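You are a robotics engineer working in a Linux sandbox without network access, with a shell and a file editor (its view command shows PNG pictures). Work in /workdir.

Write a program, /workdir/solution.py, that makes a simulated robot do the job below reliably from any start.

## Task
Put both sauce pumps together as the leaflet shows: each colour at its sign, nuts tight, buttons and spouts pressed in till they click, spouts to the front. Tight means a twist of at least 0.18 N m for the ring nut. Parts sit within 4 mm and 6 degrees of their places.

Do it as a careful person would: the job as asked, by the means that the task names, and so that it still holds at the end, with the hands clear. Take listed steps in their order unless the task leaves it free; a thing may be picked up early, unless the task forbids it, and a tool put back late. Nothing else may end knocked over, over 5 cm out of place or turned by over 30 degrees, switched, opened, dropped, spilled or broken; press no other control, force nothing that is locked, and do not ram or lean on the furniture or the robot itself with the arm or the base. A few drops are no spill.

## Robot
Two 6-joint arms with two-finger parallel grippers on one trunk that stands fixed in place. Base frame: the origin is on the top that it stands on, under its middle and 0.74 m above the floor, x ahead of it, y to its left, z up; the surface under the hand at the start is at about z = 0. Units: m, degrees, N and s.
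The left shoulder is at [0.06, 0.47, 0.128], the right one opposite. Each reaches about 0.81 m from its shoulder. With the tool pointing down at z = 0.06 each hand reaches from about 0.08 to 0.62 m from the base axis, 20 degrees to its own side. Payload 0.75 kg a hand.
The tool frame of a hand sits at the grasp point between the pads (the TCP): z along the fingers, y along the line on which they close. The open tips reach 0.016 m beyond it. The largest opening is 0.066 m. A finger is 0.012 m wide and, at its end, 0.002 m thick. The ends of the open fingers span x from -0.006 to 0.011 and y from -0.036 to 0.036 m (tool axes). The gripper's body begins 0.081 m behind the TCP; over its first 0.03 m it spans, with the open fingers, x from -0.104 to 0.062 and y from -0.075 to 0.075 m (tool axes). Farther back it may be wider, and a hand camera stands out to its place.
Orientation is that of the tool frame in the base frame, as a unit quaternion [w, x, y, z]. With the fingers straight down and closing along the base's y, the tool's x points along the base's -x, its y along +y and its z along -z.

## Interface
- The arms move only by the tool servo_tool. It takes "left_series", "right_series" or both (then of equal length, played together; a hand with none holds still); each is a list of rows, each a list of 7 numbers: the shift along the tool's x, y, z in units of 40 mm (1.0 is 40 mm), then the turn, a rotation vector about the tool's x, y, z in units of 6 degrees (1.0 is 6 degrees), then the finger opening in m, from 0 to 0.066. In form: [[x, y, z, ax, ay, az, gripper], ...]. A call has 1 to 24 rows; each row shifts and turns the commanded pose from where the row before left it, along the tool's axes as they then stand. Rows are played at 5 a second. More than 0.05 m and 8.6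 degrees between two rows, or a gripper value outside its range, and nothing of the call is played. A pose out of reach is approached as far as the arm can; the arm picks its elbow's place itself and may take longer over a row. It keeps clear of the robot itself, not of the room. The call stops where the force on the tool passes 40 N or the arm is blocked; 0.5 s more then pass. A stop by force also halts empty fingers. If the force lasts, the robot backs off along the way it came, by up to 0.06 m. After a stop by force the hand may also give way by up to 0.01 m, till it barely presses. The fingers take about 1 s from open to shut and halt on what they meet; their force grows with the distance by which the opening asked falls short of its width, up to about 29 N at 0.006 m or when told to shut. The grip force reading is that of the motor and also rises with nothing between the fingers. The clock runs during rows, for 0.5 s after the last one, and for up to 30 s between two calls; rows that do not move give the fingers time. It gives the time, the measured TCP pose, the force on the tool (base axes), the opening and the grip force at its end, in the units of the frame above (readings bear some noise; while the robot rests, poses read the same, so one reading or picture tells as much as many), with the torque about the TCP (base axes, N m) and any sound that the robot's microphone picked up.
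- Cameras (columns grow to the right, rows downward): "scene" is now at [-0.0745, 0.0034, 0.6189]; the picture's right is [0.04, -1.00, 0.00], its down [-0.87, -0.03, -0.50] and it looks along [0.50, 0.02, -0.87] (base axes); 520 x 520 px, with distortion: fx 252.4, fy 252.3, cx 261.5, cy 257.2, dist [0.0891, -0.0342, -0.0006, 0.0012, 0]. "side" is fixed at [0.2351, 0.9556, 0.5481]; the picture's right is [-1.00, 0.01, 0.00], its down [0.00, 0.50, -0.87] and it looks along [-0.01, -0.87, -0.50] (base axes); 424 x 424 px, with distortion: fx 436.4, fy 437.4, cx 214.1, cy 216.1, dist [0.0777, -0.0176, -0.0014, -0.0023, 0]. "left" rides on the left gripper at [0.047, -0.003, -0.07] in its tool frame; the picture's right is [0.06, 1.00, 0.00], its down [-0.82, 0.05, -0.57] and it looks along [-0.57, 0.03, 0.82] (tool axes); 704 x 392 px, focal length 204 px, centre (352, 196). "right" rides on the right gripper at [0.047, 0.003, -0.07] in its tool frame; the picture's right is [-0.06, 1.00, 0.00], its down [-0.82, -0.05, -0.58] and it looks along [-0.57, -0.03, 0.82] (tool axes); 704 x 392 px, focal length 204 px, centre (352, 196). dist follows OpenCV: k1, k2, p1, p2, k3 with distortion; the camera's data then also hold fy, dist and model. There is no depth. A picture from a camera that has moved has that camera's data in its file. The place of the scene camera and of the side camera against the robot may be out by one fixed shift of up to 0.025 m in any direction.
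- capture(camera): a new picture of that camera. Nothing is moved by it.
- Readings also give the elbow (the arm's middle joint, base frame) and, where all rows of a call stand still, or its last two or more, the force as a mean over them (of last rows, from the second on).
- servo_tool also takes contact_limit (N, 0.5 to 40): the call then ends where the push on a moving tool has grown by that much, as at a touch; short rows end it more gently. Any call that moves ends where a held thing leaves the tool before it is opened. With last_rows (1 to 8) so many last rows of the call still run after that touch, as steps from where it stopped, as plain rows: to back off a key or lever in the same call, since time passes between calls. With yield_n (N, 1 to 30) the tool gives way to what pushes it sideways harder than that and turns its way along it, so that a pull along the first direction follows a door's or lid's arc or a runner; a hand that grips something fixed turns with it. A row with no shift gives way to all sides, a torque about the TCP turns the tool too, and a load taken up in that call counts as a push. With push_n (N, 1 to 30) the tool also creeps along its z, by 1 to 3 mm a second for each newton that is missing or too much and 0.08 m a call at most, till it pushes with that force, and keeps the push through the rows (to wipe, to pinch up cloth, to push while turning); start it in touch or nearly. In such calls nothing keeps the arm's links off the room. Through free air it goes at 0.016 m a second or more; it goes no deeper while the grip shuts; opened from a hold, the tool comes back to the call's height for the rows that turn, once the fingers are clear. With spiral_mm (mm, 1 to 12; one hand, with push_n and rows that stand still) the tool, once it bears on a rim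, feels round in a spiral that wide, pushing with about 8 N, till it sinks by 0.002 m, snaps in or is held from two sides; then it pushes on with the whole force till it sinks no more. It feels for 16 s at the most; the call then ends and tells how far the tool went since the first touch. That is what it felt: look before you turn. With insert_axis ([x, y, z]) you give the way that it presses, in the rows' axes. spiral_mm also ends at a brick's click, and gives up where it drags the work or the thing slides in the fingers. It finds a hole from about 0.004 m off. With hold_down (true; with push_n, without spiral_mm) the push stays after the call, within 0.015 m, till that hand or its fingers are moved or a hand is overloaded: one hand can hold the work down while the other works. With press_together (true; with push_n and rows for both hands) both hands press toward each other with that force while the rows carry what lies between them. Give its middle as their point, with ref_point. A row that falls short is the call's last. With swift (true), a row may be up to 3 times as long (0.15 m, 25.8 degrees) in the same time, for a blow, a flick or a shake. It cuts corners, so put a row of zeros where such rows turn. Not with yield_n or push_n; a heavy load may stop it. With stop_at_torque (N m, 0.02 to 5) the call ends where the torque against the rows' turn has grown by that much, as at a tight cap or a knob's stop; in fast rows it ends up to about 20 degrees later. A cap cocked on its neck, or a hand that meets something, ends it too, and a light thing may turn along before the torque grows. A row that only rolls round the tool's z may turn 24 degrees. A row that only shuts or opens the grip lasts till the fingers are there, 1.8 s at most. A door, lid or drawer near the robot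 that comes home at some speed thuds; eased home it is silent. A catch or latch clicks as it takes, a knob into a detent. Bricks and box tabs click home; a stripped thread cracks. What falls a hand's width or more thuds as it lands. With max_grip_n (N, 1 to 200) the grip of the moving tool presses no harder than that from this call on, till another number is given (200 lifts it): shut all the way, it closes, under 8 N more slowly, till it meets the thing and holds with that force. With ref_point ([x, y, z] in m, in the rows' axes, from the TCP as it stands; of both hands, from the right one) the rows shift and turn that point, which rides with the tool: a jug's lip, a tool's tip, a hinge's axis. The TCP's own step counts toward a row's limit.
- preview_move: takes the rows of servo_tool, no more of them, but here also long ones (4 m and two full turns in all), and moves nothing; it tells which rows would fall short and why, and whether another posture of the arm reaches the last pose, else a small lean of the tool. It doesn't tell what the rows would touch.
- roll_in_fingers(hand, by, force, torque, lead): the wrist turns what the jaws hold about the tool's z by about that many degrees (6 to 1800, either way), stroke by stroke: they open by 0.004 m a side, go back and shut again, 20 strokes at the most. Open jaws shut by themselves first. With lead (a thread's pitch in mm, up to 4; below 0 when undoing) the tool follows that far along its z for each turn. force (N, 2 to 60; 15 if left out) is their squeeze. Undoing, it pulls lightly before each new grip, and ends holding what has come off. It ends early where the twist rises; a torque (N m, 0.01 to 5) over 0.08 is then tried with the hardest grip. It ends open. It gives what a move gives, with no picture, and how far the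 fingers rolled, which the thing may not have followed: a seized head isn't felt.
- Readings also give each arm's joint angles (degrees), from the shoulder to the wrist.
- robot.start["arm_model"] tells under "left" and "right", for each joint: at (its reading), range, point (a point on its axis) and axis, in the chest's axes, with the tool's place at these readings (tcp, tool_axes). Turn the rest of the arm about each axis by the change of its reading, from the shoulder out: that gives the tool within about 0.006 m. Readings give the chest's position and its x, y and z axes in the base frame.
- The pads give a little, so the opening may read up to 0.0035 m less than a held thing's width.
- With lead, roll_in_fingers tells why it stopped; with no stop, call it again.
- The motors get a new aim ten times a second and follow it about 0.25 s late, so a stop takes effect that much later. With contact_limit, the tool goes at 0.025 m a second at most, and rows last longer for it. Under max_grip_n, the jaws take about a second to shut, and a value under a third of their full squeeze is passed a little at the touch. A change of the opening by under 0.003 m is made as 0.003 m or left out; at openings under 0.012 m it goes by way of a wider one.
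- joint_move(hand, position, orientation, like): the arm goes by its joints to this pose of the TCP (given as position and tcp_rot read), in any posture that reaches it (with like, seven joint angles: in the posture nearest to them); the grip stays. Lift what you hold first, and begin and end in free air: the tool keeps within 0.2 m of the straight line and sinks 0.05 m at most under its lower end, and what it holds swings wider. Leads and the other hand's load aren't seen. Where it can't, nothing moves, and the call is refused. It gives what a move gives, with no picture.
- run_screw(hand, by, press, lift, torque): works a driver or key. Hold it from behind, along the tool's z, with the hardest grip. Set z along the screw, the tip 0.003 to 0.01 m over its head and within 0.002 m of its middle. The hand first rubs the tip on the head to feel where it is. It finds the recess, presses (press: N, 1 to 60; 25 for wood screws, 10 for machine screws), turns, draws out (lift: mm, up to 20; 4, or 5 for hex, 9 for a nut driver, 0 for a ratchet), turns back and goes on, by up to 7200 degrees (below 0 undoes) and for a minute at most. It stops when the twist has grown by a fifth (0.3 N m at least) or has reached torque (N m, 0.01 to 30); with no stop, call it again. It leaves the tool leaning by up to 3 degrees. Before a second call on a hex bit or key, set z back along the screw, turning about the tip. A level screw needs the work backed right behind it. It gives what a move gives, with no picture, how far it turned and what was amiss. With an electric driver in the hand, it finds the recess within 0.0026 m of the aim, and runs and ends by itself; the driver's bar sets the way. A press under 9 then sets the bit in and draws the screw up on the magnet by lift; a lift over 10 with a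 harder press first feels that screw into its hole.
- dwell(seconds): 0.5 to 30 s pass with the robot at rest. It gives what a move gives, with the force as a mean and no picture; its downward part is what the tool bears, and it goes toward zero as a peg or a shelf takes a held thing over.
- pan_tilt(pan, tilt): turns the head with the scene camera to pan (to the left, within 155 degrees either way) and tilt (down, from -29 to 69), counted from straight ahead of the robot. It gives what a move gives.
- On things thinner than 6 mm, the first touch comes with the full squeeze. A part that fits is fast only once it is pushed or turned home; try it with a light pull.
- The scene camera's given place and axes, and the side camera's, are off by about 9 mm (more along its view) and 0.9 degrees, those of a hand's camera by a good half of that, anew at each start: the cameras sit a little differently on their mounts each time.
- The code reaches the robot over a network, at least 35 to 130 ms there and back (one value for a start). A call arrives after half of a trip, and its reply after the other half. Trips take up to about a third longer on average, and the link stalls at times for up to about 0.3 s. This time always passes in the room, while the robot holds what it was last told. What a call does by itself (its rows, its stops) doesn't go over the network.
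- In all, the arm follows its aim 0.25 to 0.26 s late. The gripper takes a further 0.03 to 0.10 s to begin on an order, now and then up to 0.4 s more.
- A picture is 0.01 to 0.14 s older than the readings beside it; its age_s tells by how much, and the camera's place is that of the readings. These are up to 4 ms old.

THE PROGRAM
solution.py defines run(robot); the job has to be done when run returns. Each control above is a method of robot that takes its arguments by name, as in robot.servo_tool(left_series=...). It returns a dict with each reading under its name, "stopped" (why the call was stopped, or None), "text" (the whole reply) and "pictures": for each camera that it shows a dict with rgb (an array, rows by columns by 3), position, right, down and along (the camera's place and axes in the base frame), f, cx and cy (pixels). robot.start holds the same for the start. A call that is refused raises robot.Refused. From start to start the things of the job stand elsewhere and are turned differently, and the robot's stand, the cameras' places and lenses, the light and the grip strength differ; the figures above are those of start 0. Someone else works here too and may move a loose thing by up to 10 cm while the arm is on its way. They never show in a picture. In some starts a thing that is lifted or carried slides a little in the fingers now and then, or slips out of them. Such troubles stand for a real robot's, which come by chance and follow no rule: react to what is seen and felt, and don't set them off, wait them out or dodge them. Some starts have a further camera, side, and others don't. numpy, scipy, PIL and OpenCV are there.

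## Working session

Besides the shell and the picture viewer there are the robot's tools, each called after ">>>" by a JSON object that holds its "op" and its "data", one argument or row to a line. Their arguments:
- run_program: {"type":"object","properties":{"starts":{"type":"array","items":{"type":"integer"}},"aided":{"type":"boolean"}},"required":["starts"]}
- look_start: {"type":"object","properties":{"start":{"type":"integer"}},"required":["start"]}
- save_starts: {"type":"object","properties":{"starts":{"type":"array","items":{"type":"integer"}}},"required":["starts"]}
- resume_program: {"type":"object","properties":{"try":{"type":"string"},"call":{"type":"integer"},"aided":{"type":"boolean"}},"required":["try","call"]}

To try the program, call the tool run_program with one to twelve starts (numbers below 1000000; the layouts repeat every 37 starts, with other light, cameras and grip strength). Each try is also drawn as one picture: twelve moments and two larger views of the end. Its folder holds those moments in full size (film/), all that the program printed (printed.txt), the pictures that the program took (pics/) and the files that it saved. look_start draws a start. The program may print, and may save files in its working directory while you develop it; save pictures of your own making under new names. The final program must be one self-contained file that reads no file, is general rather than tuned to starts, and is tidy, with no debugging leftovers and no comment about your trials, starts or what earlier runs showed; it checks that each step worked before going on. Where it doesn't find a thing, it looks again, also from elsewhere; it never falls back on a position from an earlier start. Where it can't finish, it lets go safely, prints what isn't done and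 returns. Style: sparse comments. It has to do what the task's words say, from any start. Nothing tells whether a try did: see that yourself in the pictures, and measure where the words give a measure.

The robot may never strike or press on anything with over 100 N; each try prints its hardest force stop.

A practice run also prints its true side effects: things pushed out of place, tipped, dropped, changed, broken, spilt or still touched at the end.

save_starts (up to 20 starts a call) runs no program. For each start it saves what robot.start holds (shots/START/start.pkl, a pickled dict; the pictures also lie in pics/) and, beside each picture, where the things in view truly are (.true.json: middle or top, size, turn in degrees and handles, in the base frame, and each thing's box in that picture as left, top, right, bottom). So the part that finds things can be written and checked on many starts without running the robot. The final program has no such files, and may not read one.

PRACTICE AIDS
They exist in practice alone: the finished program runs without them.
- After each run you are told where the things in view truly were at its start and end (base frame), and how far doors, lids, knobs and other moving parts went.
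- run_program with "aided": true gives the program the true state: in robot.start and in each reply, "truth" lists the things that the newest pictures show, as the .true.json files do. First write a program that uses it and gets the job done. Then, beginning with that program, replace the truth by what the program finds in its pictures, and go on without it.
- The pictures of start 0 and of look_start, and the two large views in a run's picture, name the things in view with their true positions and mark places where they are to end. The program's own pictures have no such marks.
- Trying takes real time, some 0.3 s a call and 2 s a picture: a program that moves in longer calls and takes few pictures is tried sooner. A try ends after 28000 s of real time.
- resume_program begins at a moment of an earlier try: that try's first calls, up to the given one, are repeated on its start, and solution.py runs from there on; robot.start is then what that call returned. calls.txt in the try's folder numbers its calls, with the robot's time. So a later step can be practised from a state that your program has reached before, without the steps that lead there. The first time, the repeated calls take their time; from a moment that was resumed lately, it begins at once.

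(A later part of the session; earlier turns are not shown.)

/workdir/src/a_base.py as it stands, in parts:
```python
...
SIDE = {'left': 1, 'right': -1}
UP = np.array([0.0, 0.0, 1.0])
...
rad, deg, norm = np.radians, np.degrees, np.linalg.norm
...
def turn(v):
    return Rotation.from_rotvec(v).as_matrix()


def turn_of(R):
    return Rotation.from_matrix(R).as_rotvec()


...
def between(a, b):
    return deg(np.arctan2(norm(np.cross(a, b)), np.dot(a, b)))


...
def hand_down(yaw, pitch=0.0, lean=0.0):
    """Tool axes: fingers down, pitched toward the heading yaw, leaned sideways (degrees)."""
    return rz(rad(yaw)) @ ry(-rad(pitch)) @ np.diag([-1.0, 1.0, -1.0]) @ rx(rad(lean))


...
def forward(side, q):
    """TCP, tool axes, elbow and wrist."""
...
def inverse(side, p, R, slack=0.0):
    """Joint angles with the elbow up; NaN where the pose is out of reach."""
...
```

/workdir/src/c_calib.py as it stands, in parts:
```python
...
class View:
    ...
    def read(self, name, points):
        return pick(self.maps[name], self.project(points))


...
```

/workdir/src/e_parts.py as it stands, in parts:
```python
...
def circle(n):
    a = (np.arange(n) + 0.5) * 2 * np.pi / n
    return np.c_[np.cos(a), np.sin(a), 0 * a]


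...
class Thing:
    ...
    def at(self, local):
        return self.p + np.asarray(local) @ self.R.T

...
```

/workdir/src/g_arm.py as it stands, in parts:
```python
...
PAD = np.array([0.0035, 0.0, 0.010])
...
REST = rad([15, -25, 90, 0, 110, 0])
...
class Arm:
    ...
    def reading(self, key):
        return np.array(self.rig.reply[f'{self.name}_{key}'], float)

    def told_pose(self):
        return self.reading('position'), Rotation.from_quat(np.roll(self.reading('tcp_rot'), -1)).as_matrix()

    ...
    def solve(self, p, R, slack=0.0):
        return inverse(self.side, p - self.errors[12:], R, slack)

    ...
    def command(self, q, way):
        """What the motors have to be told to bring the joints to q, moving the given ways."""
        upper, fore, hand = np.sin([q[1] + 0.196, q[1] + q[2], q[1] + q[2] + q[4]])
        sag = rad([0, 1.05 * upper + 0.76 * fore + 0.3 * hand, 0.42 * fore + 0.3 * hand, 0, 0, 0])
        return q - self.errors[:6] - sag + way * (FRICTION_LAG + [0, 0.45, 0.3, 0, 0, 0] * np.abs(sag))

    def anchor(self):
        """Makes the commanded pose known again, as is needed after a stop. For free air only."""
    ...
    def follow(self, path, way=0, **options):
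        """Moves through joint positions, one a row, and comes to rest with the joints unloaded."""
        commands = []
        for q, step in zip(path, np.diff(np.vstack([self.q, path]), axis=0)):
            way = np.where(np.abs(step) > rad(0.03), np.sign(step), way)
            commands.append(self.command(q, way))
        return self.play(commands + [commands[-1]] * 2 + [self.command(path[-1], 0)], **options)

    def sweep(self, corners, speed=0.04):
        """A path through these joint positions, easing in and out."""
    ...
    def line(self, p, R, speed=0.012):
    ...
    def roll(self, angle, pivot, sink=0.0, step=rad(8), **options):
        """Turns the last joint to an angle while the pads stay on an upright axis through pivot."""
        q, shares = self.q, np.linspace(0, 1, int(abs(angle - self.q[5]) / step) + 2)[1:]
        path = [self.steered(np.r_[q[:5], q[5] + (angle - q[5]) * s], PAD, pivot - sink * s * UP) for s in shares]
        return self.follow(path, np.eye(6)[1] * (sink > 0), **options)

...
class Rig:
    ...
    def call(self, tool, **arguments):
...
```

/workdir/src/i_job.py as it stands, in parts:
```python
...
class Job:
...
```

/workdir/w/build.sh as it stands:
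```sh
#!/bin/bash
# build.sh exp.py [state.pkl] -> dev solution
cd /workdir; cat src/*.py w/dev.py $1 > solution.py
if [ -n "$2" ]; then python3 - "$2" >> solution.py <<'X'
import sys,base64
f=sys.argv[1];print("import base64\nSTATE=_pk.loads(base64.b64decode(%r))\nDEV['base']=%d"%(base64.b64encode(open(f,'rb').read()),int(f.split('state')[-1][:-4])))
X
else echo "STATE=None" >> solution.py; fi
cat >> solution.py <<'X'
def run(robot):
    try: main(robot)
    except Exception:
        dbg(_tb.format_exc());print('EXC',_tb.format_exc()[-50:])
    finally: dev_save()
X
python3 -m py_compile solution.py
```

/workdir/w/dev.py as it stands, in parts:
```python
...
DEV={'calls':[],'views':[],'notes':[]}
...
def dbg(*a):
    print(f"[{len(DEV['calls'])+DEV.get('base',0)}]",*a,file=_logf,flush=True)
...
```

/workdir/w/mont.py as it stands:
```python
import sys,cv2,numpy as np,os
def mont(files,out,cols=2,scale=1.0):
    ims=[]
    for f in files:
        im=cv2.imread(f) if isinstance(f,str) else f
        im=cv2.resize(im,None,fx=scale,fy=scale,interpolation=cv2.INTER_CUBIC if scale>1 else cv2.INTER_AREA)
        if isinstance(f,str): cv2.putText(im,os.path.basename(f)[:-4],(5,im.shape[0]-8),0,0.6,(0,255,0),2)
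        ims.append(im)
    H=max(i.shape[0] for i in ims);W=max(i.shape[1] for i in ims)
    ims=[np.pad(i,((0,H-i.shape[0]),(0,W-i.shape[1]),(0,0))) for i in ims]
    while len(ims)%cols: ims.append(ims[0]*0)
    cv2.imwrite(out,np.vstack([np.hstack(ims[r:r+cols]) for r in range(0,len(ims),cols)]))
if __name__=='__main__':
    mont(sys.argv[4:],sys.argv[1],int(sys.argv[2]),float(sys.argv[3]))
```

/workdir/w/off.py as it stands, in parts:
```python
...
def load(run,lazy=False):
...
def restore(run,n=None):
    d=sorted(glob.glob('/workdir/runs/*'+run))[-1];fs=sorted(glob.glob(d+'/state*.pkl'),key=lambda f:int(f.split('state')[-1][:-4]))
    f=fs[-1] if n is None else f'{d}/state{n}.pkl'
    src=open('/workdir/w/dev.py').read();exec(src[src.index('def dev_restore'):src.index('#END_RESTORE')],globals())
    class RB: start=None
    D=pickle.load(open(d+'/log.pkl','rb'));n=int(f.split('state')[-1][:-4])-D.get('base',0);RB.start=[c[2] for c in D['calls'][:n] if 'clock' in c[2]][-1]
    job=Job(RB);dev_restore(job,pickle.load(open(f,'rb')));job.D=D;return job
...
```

```bash
cd /workdir && cat > w/t12.py <<'X'
exec(open('w/off.py').read())
job=restore(sys.argv[1]);D=job.D;a=job.arms[int(sys.argv[2])];b=D.get('base',0)
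i,j=map(int,sys.argv[3].split(':'))
for n in range(i,j):
    tool,k,r=D['calls'][n-b-1]
    if 'clock' not in r: continue
    job.rig.reply=r;p,R=a.pose
    print(n,tool[:5],len(k.get(a.name+'_series',[])),a.at(PAD)*1000,'tilt %.1f'%between(R[:,2],-UP),deg(a.q).round(1),'w %.1f'%(a.width*1000),a.reading('contact_force').round(0))
X
export OMP_NUM_THREADS=1; python3 w/t12.py 024_start0 0 421:481
```

```text
421 servo 4 [138.73  25.13 185.18] tilt 4.3 [79.8 16.  75.   0.2 84.7 -0.1] w 64.2 [-1.  6. -3.]
422 servo 9 [138.96  25.26 151.38] tilt 0.3 [79.8 19.8 75.7  0.  84.8 -0.1] w 64.2 [-3. 10. -7.]
423 servo 22 [138.8   24.98 154.17] tilt 2.1 [ 79.8  19.8  75.2  -0.3  87.1 149.9] w 64.2 [0. 0. 0.]
424 servo 4 [139.51  25.98 152.1 ] tilt 2.6 [ 79.7  20.1  75.2  -0.4  87.3 149.9] w 64.2 [-1. 11. -7.]
425 servo 2 [137.99  25.61 153.22] tilt 2.6 [ 79.8  20.1  74.9  -0.2  87.6 149.9] w 51.6 [ 0. -3.  2.]
426 servo 24 [138.75  27.11 150.75] tilt 1.7 [79.7 20.5 74.7  0.1 86.4  8.6] w 51.6 [-2.  7.  4.]
427 servo 13 [138.14  26.78 149.43] tilt 2.5 [ 79.8  20.8  74.6   1.   86.9 -50.1] w 51.6 [-0. -1.  0.]
428 servo 2 [139.05  25.15 149.25] tilt 1.9 [ 79.8  20.8  74.7   0.9  86.3 -50.1] w 65.7 [-0. -0. -3.]
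429 servo 24 [138.06  26.19 155.18] tilt 2.8 [ 79.7  20.2  74.4  -0.1  88.2 134.2] w 65.7 [ 0. -2. -5.]
430 servo 5 [138.48  26.26 155.58] tilt 2.9 [ 79.7  20.2  74.4  -0.   88.4 149.7] w 65.7 [-2.  6. -3.]
431 servo 4 [139.52  25.43 150.75] tilt 3.5 [ 79.6  21.   74.1  -0.   88.5 149.6] w 65.7 [-2.  3. -4.]
432 servo 2 [137.87  24.96 150.86] tilt 3.5 [ 79.7  21.   74.1   0.1  88.5 149.6] w 51.6 [-3.  4.  0.]
433 servo 24 [139.17  26.5  154.18] tilt 2.0 [79.5 20.8 73.7  0.4 87.4  8.6] w 50.7 [ 1. -5. -3.]
434 servo 13 [138.08  26.79 154.73] tilt 2.8 [ 79.6  20.8  73.7   1.4  87.9 -50. ] w 51.0 [-4. 11. -5.]
435 servo 2 [139.27  26.63 154.77] tilt 2.6 [ 79.5  20.8  73.6   1.3  87.9 -50.1] w 66.0 [-2.  7. -3.]
436 servo 24 [139.72  25.23 150.89] tilt 4.3 [ 79.4  21.7  72.9   0.2  89.6 134.2] w 66.0 [-1.  5. -2.]
437 servo 5 [140.31  25.66 151.02] tilt 4.5 [ 79.3  21.7  73.    0.3  89.9 149.9] w 66.0 [-3.  9. -6.]
438 servo 4 [139.53  26.48 152.64] tilt 4.8 [ 79.4  21.7  72.7   0.4  90.4 149.9] w 66.0 [-3.  9. -6.]
439 servo 2 [138.42  26.13 153.02] tilt 4.8 [ 79.3  21.7  72.6   0.7  90.4 149.7] w 51.6 [-2.  6.  0.]
440 servo 24 [139.18  26.65 151.69] tilt 4.0 [79.2 22.2 72.   1.1 89.5  8.9] w 50.7 [-5. 16. -0.]
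441 servo 13 [137.79  26.   150.13] tilt 4.8 [ 79.3  22.5  71.9   2.1  89.9 -49.8] w 51.3 [-4.  9. -4.]
442 servo 2 [140.36  26.01 150.64] tilt 4.6 [ 79.1  22.5  71.9   2.   89.8 -50. ] w 66.0 [ 0. -1. -2.]
443 servo 24 [141.19  26.01 157.38] tilt 5.4 [ 78.8  22.3  70.8   1.   92.2 134.2] w 66.0 [-0.  3. -7.]
444 servo 5 [141.61  25.36 157.68] tilt 5.4 [ 78.8  22.3  70.8   1.1  92.2 150. ] w 66.0 [ 1. -3.  2.]
445 servo 4 [139.38  26.26 153.38] tilt 7.1 [ 78.7  23.3  70.1   1.8  93.4 149.7] w 66.0 [-2.  6. -4.]
446 servo 2 [138.19  25.98 153.95] tilt 7.1 [ 78.8  23.3  70.    1.9  93.5 149.7] w 52.2 [-4.  9. -1.]
447 servo 24 [139.41  25.56 151.21] tilt 6.6 [78.7 24.4 68.9  2.3 92.9  8.9] w 50.7 [-1.  6.  0.]
448 servo 13 [137.3   25.41 149.22] tilt 7.7 [ 78.9  24.7  68.9   3.3  93.3 -49.8] w 51.9 [-2. -4.  0.]
449 servo 2 [141.49  24.72 149.56] tilt 7.0 [ 78.7  24.6  68.8   2.7  93.  -50. ] w 66.0 [-0. -3. -3.]
450 servo 24 [141.17  26.31 157.89] tilt 8.5 [ 78.3  24.5  67.5   2.2  96.2 141.1] w 66.0 [ 1. -7. -2.]
451 servo 4 [142.05  24.86 157.26] tilt 8.1 [ 78.3  24.4  67.7   2.1  95.7 149.6] w 66.0 [  3. -14.   6.]
452 servo 4 [140.64  26.56 154.75] tilt 9.9 [ 78.1  25.4  66.7   2.8  97.3 149.1] w 66.0 [-3. 11. -8.]
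453 servo 4 [140.81  26.49 154.29] tilt 10.7 [ 77.9  26.1  65.9   3.1  98.2 149. ] w 66.0 [-4. 12. -9.]
454 servo 4 [141.27  25.9  155.93] tilt 11.3 [ 77.7  26.6  64.8   3.5  99.3 148.8] w 66.0 [-4. 14. -7.]
455 servo 4 [140.91  26.17 152.96] tilt 12.8 [ 77.5  27.8  63.6   4.  100.8 148.4] w 66.0 [ 0.  0. -3.]
456 servo 4 [141.67  25.86 160.15] tilt 12.8 [ 77.3  27.8  62.3   4.3 102.  148.1] w 66.0 [-3. 13. -5.]
457 servo 4 [141.31  26.61 155.51] tilt 14.6 [ 77.1  29.1  61.3   4.8 103.5 147.8] w 66.0 [-4. 14. -7.]
458 servo 4 [141.64  25.69 154.55] tilt 15.6 [ 76.9  30.   60.1   5.3 104.5 147.4] w 66.0 [-4. 10. -7.]
459 servo 4 [141.74  26.43 161.73] tilt 15.9 [ 76.7  30.   58.8   5.8 106.  146.9] w 66.0 [-2.  5. -1.]
460 servo 4 [141.47  26.06 155.85] tilt 17.6 [ 76.5  31.6  57.6   6.2 107.4 146.8] w 66.0 [-4. 15. -8.]
461 servo 4 [141.22  26.17 154.83] tilt 18.8 [ 76.4  32.6  56.3   6.5 108.8 146.7] w 66.0 [-2.  5. -3.]
462 servo 2 [139.33  25.21 154.94] tilt 18.8 [ 76.5  32.6  56.3   6.9 108.6 146.5] w 54.0 [-0. -5. -0.]
463 servo 24 [140.4   23.81 150.94] tilt 18.8 [ 76.4  34.4  54.4   7.7 108.5   3.8] w 52.2 [-1. -0.  4.]
464 servo 12 [138.49  24.42 151.89] tilt 19.8 [ 76.5  34.4  54.3   8.7 109.3 -50. ] w 54.6 [ -8.  18. -11.]
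465 servo 2 [142.16  25.01 152.26] tilt 19.5 [ 76.3  34.4  54.1   8.  109.3 -50.1] w 66.0 [-5. 11. -8.]
466 servo 24 [142.81  24.02 153.51] tilt 21.7 [ 75.9  35.9  51.6   7.5 112.9 134.1] w 66.0 [ 2. -5.  4.]
467 servo 5 [142.99  24.6  154.11] tilt 22.0 [ 75.9  36.   51.5   7.7 113.3 149.7] w 66.0 [-4. 13. -7.]
468 servo 4 [143.02  25.12 158.48] tilt 22.0 [ 75.9  35.9  50.7   7.6 114.2 149.9] w 66.0 [-6. 18. -8.]
469 servo 4 [142.49  25.32 160.36] tilt 22.1 [ 75.9  35.9  50.4   7.8 114.5 150. ] w 66.0 [-2.  8. -3.]
470 servo 4 [142.37  24.46 155.21] tilt 24.7 [ 75.6  38.4  47.6   8.8 117.2 149.8] w 66.0 [-5. 16. -8.]
471 servo 4 [142.65  24.2  157.16] tilt 26.3 [ 75.4  40.2  44.5   9.4 120.  149.7] w 66.0 [-6. 15. -7.]
472 servo 4 [144.36  24.56 154.52] tilt 23.8 [ 75.9  38.   48.2   7.5 116.4 149.9] w 66.0 [  3. -10.   2.]
473 servo 4 [143.46  23.66 155.86] tilt 22.8 [ 75.9  37.2  49.2   7.6 115.3 149.9] w 66.0 [ 1. -5. -0.]
474 servo 4 [143.07  23.83 155.08] tilt 22.9 [ 75.9  37.1  49.5   7.7 115.1 149.9] w 66.0 [ 0. -4. -0.]
475 servo 4 [143.07  23.87 155.25] tilt 22.9 [ 75.9  37.1  49.5   7.6 115.1 149.9] w 66.0 [ 3. -9.  2.]
476 servo 4 [143.44  23.71 154.07] tilt 22.8 [ 75.9  37.1  49.7   7.6 114.8 149.9] w 66.0 [  5. -20.   6.]
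477 servo 4 [143.15  23.66 154.17] tilt 22.8 [ 75.9  37.   49.8   7.8 114.7 149.9] w 66.0 [  3. -15.   4.]
478 servo 2 [139.58  24.01 155.18] tilt 23.2 [ 76.1  37.   49.7   8.2 115.1 149.8] w 53.4 [-1. -1.  1.]
479 servo 24 [144.08  24.1  156.83] tilt 24.1 [ 75.6  38.5  47.1   8.  117.3 136.7] w 45.6 [  6. -15.   8.]
480 servo 2 [148.81  23.83 159.11] tilt 23.3 [ 75.2  38.1  47.1   7.8 116.9 137.1] w 35.1 [2. 1. 2.]
```

```bash
cd /workdir && cat > w/e_5.py <<'X'
def main(robot):
    job=Job(robot);DEV['eq']=[]
    for arm in job.arms:
        arm.anchor();arm.follow(arm.sweep([REST]))
    for arm in job.arms:
        s=arm.side
        for x,y,z,yaw,pitch in [(0.3,0.42,0.2,0,0),(0.22,0.3,0.2,-45,0),(0.2,0.15,0.24,-60,0),(0.17,0.03,0.24,-75,0),(0.3,0.05,0.24,-60,10),(0.33,-0.05,0.26,-60,35),(0.42,0.2,0.22,-35,0),(0.3,0.25,0.3,-40,-15)]:
            q=arm.solve(np.array([x,s*y,z]),hand_down(s*yaw,pitch))
            if np.isnan(q).any(): continue
            arm.follow(arm.sweep([q]));c=arm.command(q,0);Q=[arm.q]
            for t in (2,6,14):
                job.rig.call('dwell',seconds=t);Q.append(arm.q)
            DEV['eq'].append((s,q,c,Q))
            dbg(s,deg(q).round(0),*[deg(x-q)[:5] for x in Q])
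        arm.follow(arm.sweep([REST]))
X
bash w/build.sh w/e_5.py
```

```text
(no output)
```

>>> {"op": "run_program", "data": {
  "starts": [0,1]
}}

```text
start 0: the program ran to its end; ended at 436 s after 70 calls; force stops 0; side effects: none; picture: runs/026_start0/film.png
truly, at the start (base frame, m): sauce stand middle [0.199, -0.001, 0.071], turned -10.0 degrees; pump barrel middle [0.353, 0.351, 0.054], turned -167.0 degrees; valve ball middle [0.29, 0.438, 0.016], turned 134.0 degrees; pump spring middle [0.388, 0.295, 0.033], turned -150.0 degrees; red plunger middle [0.304, -0.298, 0.04], turned 33.0 degrees; pump barrel middle [0.429, -0.121, 0.046], turned 80.0 degrees; valve ball middle [0.423, -0.391, 0.008], turned -89.0 degrees; pump spring middle [0.194, -0.383, 0.033], turned 155.0 degrees; yellow plunger middle [0.289, 0.318, 0.04], turned 16.0 degrees; ring nut middle [0.237, 0.408, 0.022], turned -93.0 degrees; red pump button middle [0.232, 0.331, 0.022], turned -93.0 degrees; spout middle [0.322, 0.24, 0.044], turned -93.0 degrees; ring nut middle [0.225, -0.205, 0.022], turned -87.0 degrees; yellow pump button middle [0.242, -0.267, 0.022], turned 76.0 degrees; spout middle [0.328, -0.362, 0.044], turned -87.0 degrees; grey parts tray middle [0.287, 0.33, 0.015], turned -93.0 degrees
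truly, at the end (base frame, m): sauce stand middle [0.199, -0.001, 0.071], turned -10.0 degrees; pump barrel middle [0.353, 0.351, 0.054], turned -167.0 degrees; valve ball middle [0.29, 0.438, 0.016], turned 134.0 degrees; pump spring middle [0.388, 0.295, 0.033], turned -150.0 degrees; red plunger middle [0.304, -0.298, 0.04], turned 33.0 degrees; pump barrel middle [0.429, -0.121, 0.046], turned 80.0 degrees; valve ball middle [0.423, -0.391, 0.008], turned -89.0 degrees; pump spring middle [0.194, -0.383, 0.033], turned 155.0 degrees; yellow plunger middle [0.289, 0.318, 0.04], turned 16.0 degrees; ring nut middle [0.237, 0.408, 0.022], turned -93.0 degrees; red pump button middle [0.232, 0.331, 0.022], turned -93.0 degrees; spout middle [0.322, 0.24, 0.044], turned -93.0 degrees; ring nut middle [0.225, -0.205, 0.022], turned -87.0 degrees; yellow pump button middle [0.242, -0.267, 0.022], turned 76.0 degrees; spout middle [0.328, -0.362, 0.044], turned -87.0 degrees; grey parts tray middle [0.287, 0.33, 0.015], turned -93.0 degrees

start 1: the program ran to its end; ended at 433 s after 70 calls; force stops 0; side effects: none; picture: runs/026_start1/film.png
truly, at the start (base frame, m): sauce stand middle [0.269, 0.026, 0.071], turned 174.0 degrees; pump barrel middle [0.307, 0.275, 0.054], turned 110.0 degrees; valve ball middle [0.325, 0.179, 0.008], turned 96.0 degrees; pump spring middle [0.157, 0.197, 0.025], turned 106.0 degrees; red plunger middle [0.317, -0.254, 0.04], turned -88.0 degrees; pump barrel middle [0.347, -0.167, 0.054], turned -88.0 degrees; valve ball middle [0.226, -0.347, 0.016], turned -164.0 degrees; pump spring middle [0.37, -0.231, 0.033], turned -88.0 degrees; yellow plunger middle [0.354, 0.335, 0.04], turned -35.0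 degrees; ring nut middle [0.235, 0.385, 0.022], turned -90.0 degrees; red pump button middle [0.235, 0.308, 0.022], turned -90.0 degrees; spout middle [0.329, 0.222, 0.044], turned -90.0 degrees; ring nut middle [0.204, -0.178, 0.022], turned -142.0 degrees; yellow pump button middle [0.225, -0.261, 0.022], turned -88.0 degrees; spout middle [0.322, -0.344, 0.044], turned -88.0 degrees; grey parts tray middle [0.29, 0.31, 0.015], turned -90.0 degrees
truly, at the end (base frame, m): sauce stand middle [0.269, 0.026, 0.071], turned 174.0 degrees; pump barrel middle [0.307, 0.275, 0.054], turned 110.0 degrees; valve ball middle [0.325, 0.179, 0.008], turned 96.0 degrees; pump spring middle [0.157, 0.197, 0.025], turned 106.0 degrees; red plunger middle [0.317, -0.254, 0.04], turned -88.0 degrees; pump barrel middle [0.347, -0.167, 0.054], turned -88.0 degrees; valve ball middle [0.226, -0.347, 0.016], turned -164.0 degrees; pump spring middle [0.37, -0.231, 0.033], turned -88.0 degrees; yellow plunger middle [0.354, 0.335, 0.04], turned -35.0 degrees; ring nut middle [0.235, 0.385, 0.022], turned -90.0 degrees; red pump button middle [0.235, 0.308, 0.022], turned -90.0 degrees; spout middle [0.329, 0.222, 0.044], turned -90.0 degrees; ring nut middle [0.204, -0.178, 0.022], turned -142.0 degrees; yellow pump button middle [0.225, -0.261, 0.022], turned -88.0 degrees; spout middle [0.322, -0.344, 0.044], turned -88.0 degrees; grey parts tray middle [0.29, 0.31, 0.015], turned -90.0 degrees
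```

```bash
cd /workdir && cut -c6- runs/026_start0/dbg.txt; cut -c6- runs/026_start1/dbg.txt | head -8
```

```text
 [ 12. -21. 117.  -0.  84.  12.] [ 0.03 -0.06  0.09  0.14  0.09] [ 0.03 -0.07  0.06  0.14  0.1 ] [-0.06 -0.1   0.09  0.14  0.03] [-0.11 -0.19  0.05  0.2   0.04]
1 [ 47. -24. 119.  -0.  85.   2.] [-0.04 -0.13  0.11 -0.09  0.24] [-0.1  -0.15  0.08  0.02  0.17] [-0.02 -0.08 -0.05  0.02  0.15] [ 0.01 -0.06 -0.1   0.01  0.07]
1 [66. -2. 90. -0. 92.  6.] [-0.05  0.13 -0.12 -0.08  0.06] [-0.05  0.11 -0.1  -0.08  0.03] [-0.06  0.07 -0.1  -0.08 -0.02] [-0.11 -0.   -0.11 -0.02 -0.12]
1 [ 76.  20.  61.  -0. 100.   1.] [ 0.   -0.25  0.34  0.11 -0.16] [-0.01 -0.26  0.26  0.02 -0.14] [-0.02 -0.28  0.14  0.02 -0.06] [-0.01 -0.33  0.07  0.01 -0.05]
1 [60. 19. 63. -0. 88.  0.] [ 0.17  0.09 -0.25 -0.11 -0.04] [ 0.16  0.06 -0.15 -0.12 -0.16] [ 0.14 -0.03  0.03 -0.12 -0.27] [ 0.12 -0.14  0.13 -0.11 -0.38]
1 [63. 24. 58. -2. 64.  4.] [ 0.09 -0.01 -0.27 -0.35  0.48] [ 0.13 -0.01 -0.51 -0.37  0.64] [ 0.14 -0.03 -0.7  -0.36  0.72] [ 0.16 -0.02 -0.9  -0.34  0.73]
1 [37. 18. 67. -0. 95.  2.] [ 0.2  -0.09  0.08  0.03 -0.  ] [ 0.19 -0.09 -0.    0.   -0.  ] [ 0.12 -0.13 -0.04  0.02  0.01] [ 0.09 -0.18 -0.06 -0.01 -0.09]
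1 [ 42.   5.  71.   1. 119.   2.] [ 0.05 -0.14  0.32  0.08 -0.2 ] [ 0.04 -0.17  0.29  0.11 -0.25] [ 0.05 -0.21  0.26  0.09 -0.28] [ 0.04 -0.23  0.22  0.14 -0.29]
-1 [ 12. -21. 117.   0.  84.  12.] [ 0.13  0.28  0.02 -0.    0.04] [ 0.17  0.25  0.01 -0.06  0.01] [ 0.22  0.16  0.03 -0.08 -0.06] [ 0.2   0.03  0.01 -0.14 -0.09]
-1 [ 47. -24. 119.   0.  85.   2.] [-0.18 -0.31  0.25  0.    0.07] [-0.13 -0.31  0.18 -0.02  0.06] [-0.12 -0.29  0.09  0.01  0.02] [-0.05 -0.27  0.02 -0.01  0.01]
-1 [66. -2. 90.  0. 92.  6.] [ 0.04  0.11 -0.23 -0.02  0.  ] [ 0.02  0.1  -0.28 -0.02  0.07] [ 0.01  0.05 -0.32  0.02  0.09] [ 0.    0.   -0.36  0.01  0.18]
-1 [ 76.  20.  61.   0. 100.   1.] [-0.06 -0.26  0.27  0.1  -0.04] [-0.06 -0.27  0.19  0.1   0.01] [-0.04 -0.28  0.04  0.11  0.04] [-0.01 -0.32 -0.07  0.09  0.1 ]
-1 [60. 19. 63. -0. 88.  0.] [-0.07 -0.02 -0.23 -0.13  0.22] [-0.07 -0.02 -0.22 -0.08  0.07] [-0.07 -0.08 -0.14 -0.06 -0.02] [-0.05 -0.16 -0.11 -0.04 -0.12]
-1 [63. 24. 58. -2. 64.  4.] [ 0.09 -0.   -0.34 -0.29  0.29] [ 0.07 -0.03 -0.12 -0.25 -0.03] [ 0.08 -0.11  0.03 -0.25 -0.1 ] [ 0.09 -0.29  0.16 -0.23 -0.15]
-1 [37. 18. 67.  0. 95.  2.] [-0.03 -0.19  0.18  0.09 -0.13] [-0.03 -0.2   0.2   0.09 -0.17] [-0.05 -0.27  0.28  0.12 -0.27] [-0.04 -0.37  0.35  0.1  -0.37]
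-1 [ 42.   5.  71.   1. 119.   2.] [ 0.11 -0.26  0.34  0.02 -0.29] [ 0.14 -0.27  0.25 -0.04 -0.29] [ 0.13 -0.28  0.1  -0.07 -0.22] [ 0.12 -0.28  0.   -0.07 -0.18]
MEM 88 CPU 1
 [ 12. -21. 117.  -0.  84.  12.] [-0.28 -0.08  0.32  0.03 -0.12] [-0.27 -0.09  0.24  0.02 -0.12] [-0.28 -0.16  0.11  0.05 -0.13] [-0.29 -0.2   0.02  0.08 -0.14]
1 [ 47. -24. 119.  -0.  85.   2.] [ 0.05 -0.47  0.24 -0.01  0.24] [ 0.03 -0.42  0.16 -0.01  0.25] [ 0.07 -0.38  0.14 -0.1   0.17] [ 0.05 -0.35  0.09 -0.09  0.1 ]
1 [66. -2. 90. -0. 92.  6.] [-0.1  -0.07  0.37  0.02 -0.04] [-0.1  -0.08  0.36  0.02 -0.03] [-0.11 -0.16  0.39  0.02 -0.13] [-0.09 -0.26  0.36  0.   -0.13]
1 [ 76.  20.  61.  -0. 100.   1.] [-0.27 -0.03 -0.02 -0.    0.12] [-0.26 -0.04 -0.05  0.    0.13] [-0.2  -0.1  -0.04 -0.09  0.1 ] [-0.14 -0.13 -0.1  -0.08  0.12]
1 [60. 19. 63. -0. 88.  0.] [ 0.11 -0.21  0.38 -0.03 -0.23] [ 0.1  -0.23  0.34 -0.04 -0.23] [ 0.1  -0.28  0.28 -0.06 -0.19] [ 0.15 -0.32  0.2  -0.11 -0.25]
1 [63. 24. 58. -2. 64.  4.] [ 0.04 -0.09 -0.3  -0.16  0.34] [ 0.05 -0.13 -0.19 -0.14  0.18] [ 0.07 -0.15 -0.18 -0.07  0.16] [ 0.06 -0.24 -0.26 -0.02  0.12]
1 [37. 18. 67. -0. 95.  2.] [ 0.19 -0.16 -0.01 -0.06 -0.1 ] [ 0.15 -0.19 -0.02 -0.   -0.08] [ 0.13 -0.18 -0.11 -0.01  0.01] [ 0.06 -0.22 -0.13  0.01  0.05]
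1 [ 42.   5.  71.   1. 119.   2.] [ 0.04 -0.3   0.52  0.06 -0.3 ] [ 0.02 -0.36  0.51  0.09 -0.36] [-0.01 -0.41  0.53  0.07 -0.37] [-0.06 -0.47  0.53  0.08 -0.36]
```

```bash
cd /workdir && cat > w/t13.py <<'X'
exec(open('w/off.py').read())
run=sys.argv[1];job=restore(run);D=job.D;a=job.arms[int(sys.argv[2])];b=D.get('base',0)
i,j=map(int,sys.argv[3].split(':'));step=int(sys.argv[4]) if len(sys.argv)>4 else 1
aim=None
if b: aim=pickle.load(open(sys.argv[5],'rb'))['arms'][int(sys.argv[2])][2]
m=0
for n,(tool,k,r) in enumerate(D['calls'],b+1):
    if 'clock' not in r: continue
    job.rig.reply=r
    if tool=='joint_move' and k['hand']==a.name: aim=np.array(k['position']),Rotation.from_quat(np.roll(k['orientation'],-1)).as_matrix()
    elif a.name+'_series' in k:
        for row in k[a.name+'_series']: aim=aim[0]+aim[1]@row[:3]*.04,aim[1]@turn(rad(6)*np.array(row[3:6]))
        if r['stopped']: aim=a.told_pose()
    else: continue
    if i<=n<j:
        m+=1
        if m%step: continue
        q=a.q;c=a.command(q,0);qa=inverse(a.side,*aim,1);p,R=forward(a.side,c)[:2]
        print(n,tool[:5],len(k.get(a.name+'_series',[])),[x for x in k if 'series' not in x][:1],'dq',deg(c-qa),'dp',(p-aim[0])*1000,deg(turn_of(R@aim[1].T)))
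X
export OMP_NUM_THREADS=1; python3 w/t13.py 024_start0 0 75:420 8 runs/023_start0/state74.pkl;python3 w/t13.py 024_start0 0 419:466 1 runs/023_start0/state74.pkl
```

```text
118 servo 7 [] dq [-0.11  0.02 -0.15  0.02  0.35 -0.37] dp [0.67 0.96 0.5 ] [ 0.19  0.02 -0.28]
131 servo 19 [] dq [ 0.33 -0.02 -0.17 -0.2  -0.01  0.38] dp [ 0.86 -0.94  0.96] [ 0.1  -0.2  -0.04]
141 servo 2 ['max_grip_n'] dq [ 0.03  0.25 -0.27 -0.15  0.27  0.11] dp [ 0.3   0.03 -0.89] [ 0.3  -0.03  0.08]
294 servo 2 ['max_grip_n'] dq [-0.04 -0.05 -0.06 -0.04  0.21  0.08] dp [-0.1   0.42  0.61] [0.06 0.08 0.08]
306 servo 10 [] dq [-0.05  0.39 -1.13 -0.05  0.61  0.03] dp [ 0.78 -0.2   2.11] [-0.09 -0.11  0.05]
319 servo 19 [] dq [ 0.11  0.41 -1.01 -0.07  0.71  0.02] dp [-0.54 -0.48  1.5 ] [ 0.13 -0.03 -0.13]
359 servo 12 [] dq [ 0.08 -0.27 -0.26  0.14  0.23  0.17] dp [ 0.41 -0.95  2.18] [-0.25 -0.23  0.16]
371 servo 4 [] dq [ 0.04  0.38 -0.36 -0.12  0.17  0.03] dp [ 0.35 -0.92 -1.3 ] [ 0.22 -0.07 -0.02]
420 servo 9 [] dq [-0.05  0.26 -0.55  0.06  0.61  0.08] dp [ 0.2  -0.08  0.82] [0.31 0.14 0.09]
421 servo 4 [] dq [-0.01 -0.03 -0.52  0.1   0.38 -0.04] dp [-0.16 -0.43  2.99] [-0.18  0.06 -0.05]
422 servo 9 [] dq [-0.02  0.3  -0.41  0.05  0.39  0.05] dp [ 0.1  -0.47 -0.22] [0.26 0.11 0.05]
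423 servo 22 [] dq [-0.02  0.   -0.5   0.1   0.38 -0.06] dp [-0.06 -0.6   2.63] [-0.14  0.08 -0.05]
424 servo 4 [] dq [-0.07 -0.05 -0.01 -0.03  0.05 -0.04] dp [0.62 0.3  0.47] [-0.01 -0.03  0.03]
425 servo 2 ['max_grip_n'] dq [ 0.04 -0.05 -0.23  0.16  0.28 -0.02] dp [-0.88 -0.03  1.64] [-0.04  0.15 -0.08]
426 servo 24 ['stop_at_torque'] dq [-0.12 -1.09 -0.19  0.03  0.87  0.04] dp [0.2  3.22 9.68] [-0.41 -0.05  0.1 ]
427 servo 13 ['stop_at_torque'] dq [-0.04  0.29 -0.32  0.23  0.73 -0.05] dp [-0.7   0.95 -0.57] [ 0.62  0.37 -0.07]
428 servo 2 ['max_grip_n'] dq [-0.07  0.25 -0.25  0.13  0.16 -0.08] dp [ 0.22 -0.59 -0.64] [ 0.12  0.15 -0.02]
429 servo 24 [] dq [-0.1   0.92 -0.28  0.2   0.2  -0.59] dp [ 0.32 -1.23 -5.73] [ 0.74  0.36 -0.5 ]
430 servo 5 [] dq [-0.09 -0.27 -0.34  0.27  0.51 -0.29] dp [-0.38  0.7   4.  ] [-0.17  0.25 -0.22]
431 servo 4 [] dq [-0.11  0.26 -0.24  0.07  0.19 -0.07] dp [ 0.68 -0.34 -0.82] [0.19 0.12 0.03]
432 servo 2 ['max_grip_n'] dq [ 0.07  0.28 -0.29  0.16  0.2  -0.11] dp [-0.95 -0.8  -0.68] [ 0.15  0.2  -0.19]
433 servo 24 ['stop_at_torque'] dq [-0.2   0.95 -0.34  0.12  0.8   0.12] dp [ 1.05  0.81 -5.8 ] [1.36 0.41 0.25]
434 servo 13 ['stop_at_torque'] dq [-0.14 -0.32 -0.41  0.45  0.76 -0.04] dp [-0.76  1.23  4.86] [-0.08  0.45  0.04]
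435 servo 2 ['max_grip_n'] dq [-0.22 -0.3  -0.45  0.33  0.71 -0.08] dp [0.41 1.09 4.89] [-0.13  0.31  0.09]
436 servo 24 [] dq [-0.15 -0.65 -0.67 -0.08  0.39 -0.62] dp [ 1.59 -0.35  8.62] [-0.95 -0.26 -0.5 ]
437 servo 5 [] dq [-0.21  0.5  -0.64  0.07  0.7  -0.07] dp [ 1.47 -0.13 -0.55] [0.52 0.19 0.09]
438 servo 4 [] dq [ 0.01 -0.   -0.29 -0.24  0.5  -0.03] dp [0.57 0.83 1.49] [ 0.25 -0.19 -0.1 ]
439 servo 2 ['max_grip_n'] dq [-0.01 -0.02 -0.33  0.13  0.51 -0.23] dp [-0.45  0.48  1.96] [ 0.1   0.16 -0.26]
440 servo 24 ['stop_at_torque'] dq [-0.14 -0.93 -0.61 -0.04  1.21  0.36] dp [ 0.64  2.82 10.69] [-0.29 -0.1   0.37]
441 servo 13 ['stop_at_torque'] dq [-0.01  0.46 -0.71  0.28  0.98  0.21] dp [-1.02  0.2   0.18] [0.67 0.44 0.12]
442 servo 2 ['max_grip_n'] dq [-0.27  0.43 -0.77  0.17  0.92 -0.02] dp [1.56 0.25 0.69] [0.52 0.29 0.16]
443 servo 24 [] dq [-0.29  1.14 -1.03 -0.23  0.84 -0.59] dp [ 3.41 -1.29 -3.71] [ 0.91 -0.01 -0.38]
444 servo 5 [] dq [-0.27 -0.08 -1.06 -0.14  0.92 -0.04] dp [ 2.67 -0.05  6.08] [-0.19 -0.18  0.13]
445 servo 4 [] dq [-0.14  0.26 -0.71  0.15  0.92 -0.25] dp [0.54 0.52 1.75] [ 0.4   0.26 -0.2 ]
446 servo 2 ['max_grip_n'] dq [-0.04  0.23 -0.76  0.25  0.97 -0.23] dp [-0.63  0.27  2.34] [ 0.33  0.35 -0.28]
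447 servo 24 ['stop_at_torque'] dq [-0.17 -0.54 -1.13  0.02  1.5   0.36] dp [ 0.91  1.72 10.35] [-0.14 -0.03  0.35]
448 servo 13 ['stop_at_torque'] dq [ 0.01  0.87 -1.16  0.41  1.37  0.2 ] dp [-1.45 -0.46 -0.7 ] [0.98 0.63 0.01]
449 servo 2 ['max_grip_n'] dq [-0.19  0.83 -1.21 -0.23  1.02  0.04] dp [ 2.65 -1.03 -0.43] [ 0.67 -0.09  0.1 ]
450 servo 24 [] dq [-0.38  1.26 -1.27 -0.03  1.16 -1.05] dp [ 3.47 -1.01 -3.31] [ 0.98  0.28 -0.79]
451 servo 4 [] dq [-0.36  0.02 -1.15 -0.03  0.84 -0.38] dp [ 3.18 -0.55  5.71] [-0.33 -0.07 -0.11]
452 servo 4 [] dq [-0.27  0.25 -0.94  0.07  1.17 -0.5 ] dp [1.81 0.89 3.07] [ 0.37  0.21 -0.36]
453 servo 4 [] dq [-0.24  0.2  -0.8  -0.03  0.98 -0.1 ] dp [1.94 0.85 2.64] [0.36 0.07 0.01]
454 servo 4 [] dq [-0.27  0.23 -1.17 -0.06  1.19 -0.18] dp [2.4  0.37 4.3 ] [ 0.21  0.02 -0.07]
455 servo 4 [] dq [-0.28  0.58 -1.11  0.04  1.25 -0.42] dp [2.12 0.44 1.31] [ 0.6   0.26 -0.32]
456 servo 4 [] dq [-0.29 -0.03 -1.32 -0.12  1.24 -0.32] dp [2.77 0.51 7.07] [-0.16 -0.11 -0.21]
457 servo 4 [] dq [-0.3   0.21 -1.03 -0.04  1.19 -0.33] dp [2.48 0.98 3.81] [ 0.28  0.09 -0.21]
458 servo 4 [] dq [-0.34  0.42 -1.21  0.01  1.13 -0.39] dp [2.84 0.1  2.93] [ 0.23  0.15 -0.23]
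459 servo 4 [] dq [-0.36 -0.02 -1.28 -0.    1.31 -0.53] dp [2.88 1.06 6.81] [-0.12  0.07 -0.38]
460 servo 4 [] dq [-0.24  0.27 -1.23 -0.16  1.18 -0.12] dp [2.62 0.47 4.16] [ 0.2  -0.09 -0.09]
461 servo 4 [] dq [-0.23  0.41 -1.23 -0.12  1.26 -0.22] dp [2.38 0.59 3.14] [ 0.38  0.02 -0.21]
462 servo 2 ['max_grip_n'] dq [-0.13  0.41 -1.26  0.24  1.13 -0.42] dp [ 0.58 -0.35  3.35] [ 0.09  0.37 -0.5 ]
463 servo 24 ['stop_at_torque'] dq [-0.18 -0.09 -1.94 -0.03  1.66  0.38] dp [ 1.94  0.1  10.58] [-0.29 -0.22  0.19]
464 servo 12 ['stop_at_torque'] dq [-0.03  1.09 -2.05  0.35  1.78  0.04] dp [-0.2  -1.18  1.99] [ 0.68  0.51 -0.35]
465 servo 2 ['max_grip_n'] dq [-0.22  1.08 -2.18 -0.28  1.86 -0.1 ] dp [ 3.37 -0.54  2.2 ] [ 0.74 -0.09 -0.26]
```

```bash
cd /workdir && cat > w/t14.py <<'X'
exec(open('w/off.py').read())
run=sys.argv[1];job=restore(run);D=job.D;b=D.get('base',0)
im=np.full((800,1400,3),255,np.uint8)
for ai,a in enumerate(job.arms):
  aim=None;last=None
  if b: aim=pickle.load(open(sys.argv[2],'rb'))['arms'][ai][2]
  N=len(D['calls']);nrows=0
  for n,(tool,k,r) in enumerate(D['calls']):
    if 'clock' not in r: continue
    job.rig.reply=r;x=int(n*1400/N)
    if tool=='joint_move' and k['hand']==a.name: aim=np.array(k['position']),Rotation.from_quat(np.roll(k['orientation'],-1)).as_matrix();cv2.line(im,(x,400*ai),(x,400*ai+400),(0,200,200));continue
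    elif a.name+'_series' in k:
        rows=k[a.name+'_series']
        for row in rows: aim=aim[0]+aim[1]@row[:3]*.04,aim[1]@turn(rad(6)*np.array(row[3:6]))
        if r['stopped']: aim=a.told_pose();continue
        if len(rows)==24 or len(rows)<3: continue
    else: continue
    q=a.q;c=a.command(q,0);p,R=forward(a.side,c)[:2];d=(p-aim[0])*1000
    for j,col in enumerate([(0,0,255),(0,160,0),(255,0,0)]): cv2.circle(im,(x,int(400*ai+200-d[j]*20)),2,col,-1)
  for mm in (-5,0,5): cv2.line(im,(0,400*ai+200-mm*20),(1400,400*ai+200-mm*20),(150,150,150))
for n in range(0,N,100): cv2.putText(im,str(n+b),(int(n*1400/N),410),0,.5,(0,0,0))
cv2.imwrite('w/a.png',im)
X
export OMP_NUM_THREADS=1; python3 w/t14.py 024_start0 runs/023_start0/state74.pkl
```

```text
(no output)
```

View /workdir/w/a.png

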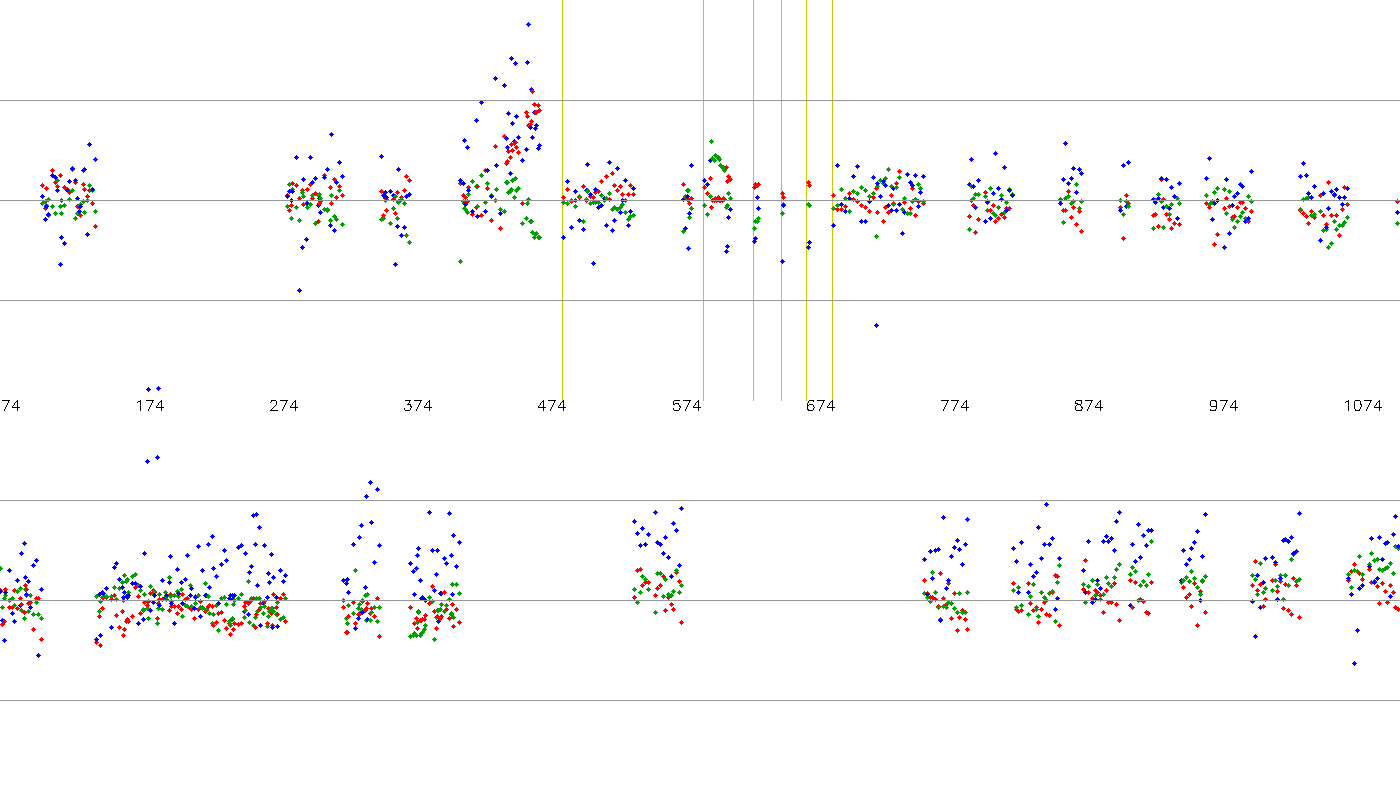

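```bash
cd /workdir && cat > w/t15.py <<'X'
exec(open('w/off.py').read())
for name in SIDE:
    A=[]
    for s in range(37):
        S=pickle.load(open(f'shots/{s}/start.pkl','rb'));pic=S['pictures'][name];p=np.array(S[name+'_position']);R=Rotation.from_quat(np.roll(S[name+'_tcp_rot'],-1)).as_matrix()
        A.append(np.r_[(pic['position']-p)@R*1000,deg(turn_of(R.T@np.array([pic['right'],pic['down'],pic['along']]).T)),pic['f'],pic['cx'],pic['cy']])
    A=np.array(A);print(name,A.mean(0),A.std(0))
X
export OMP_NUM_THREADS=1; python3 w/t15.py
```

```text
left [ 47.18  -2.9  -69.42 -28.1  -26.44  83.63 203.5  352.   196.  ] [0.72 0.73 0.39 0.06 0.08 0.05 0.   0.   0.  ]
right [ 47.45   2.93 -70.12 -26.88 -28.55  90.21 203.5  352.   196.  ] [1.03 0.69 0.53 0.07 0.09 0.06 0.   0.   0.  ]
```

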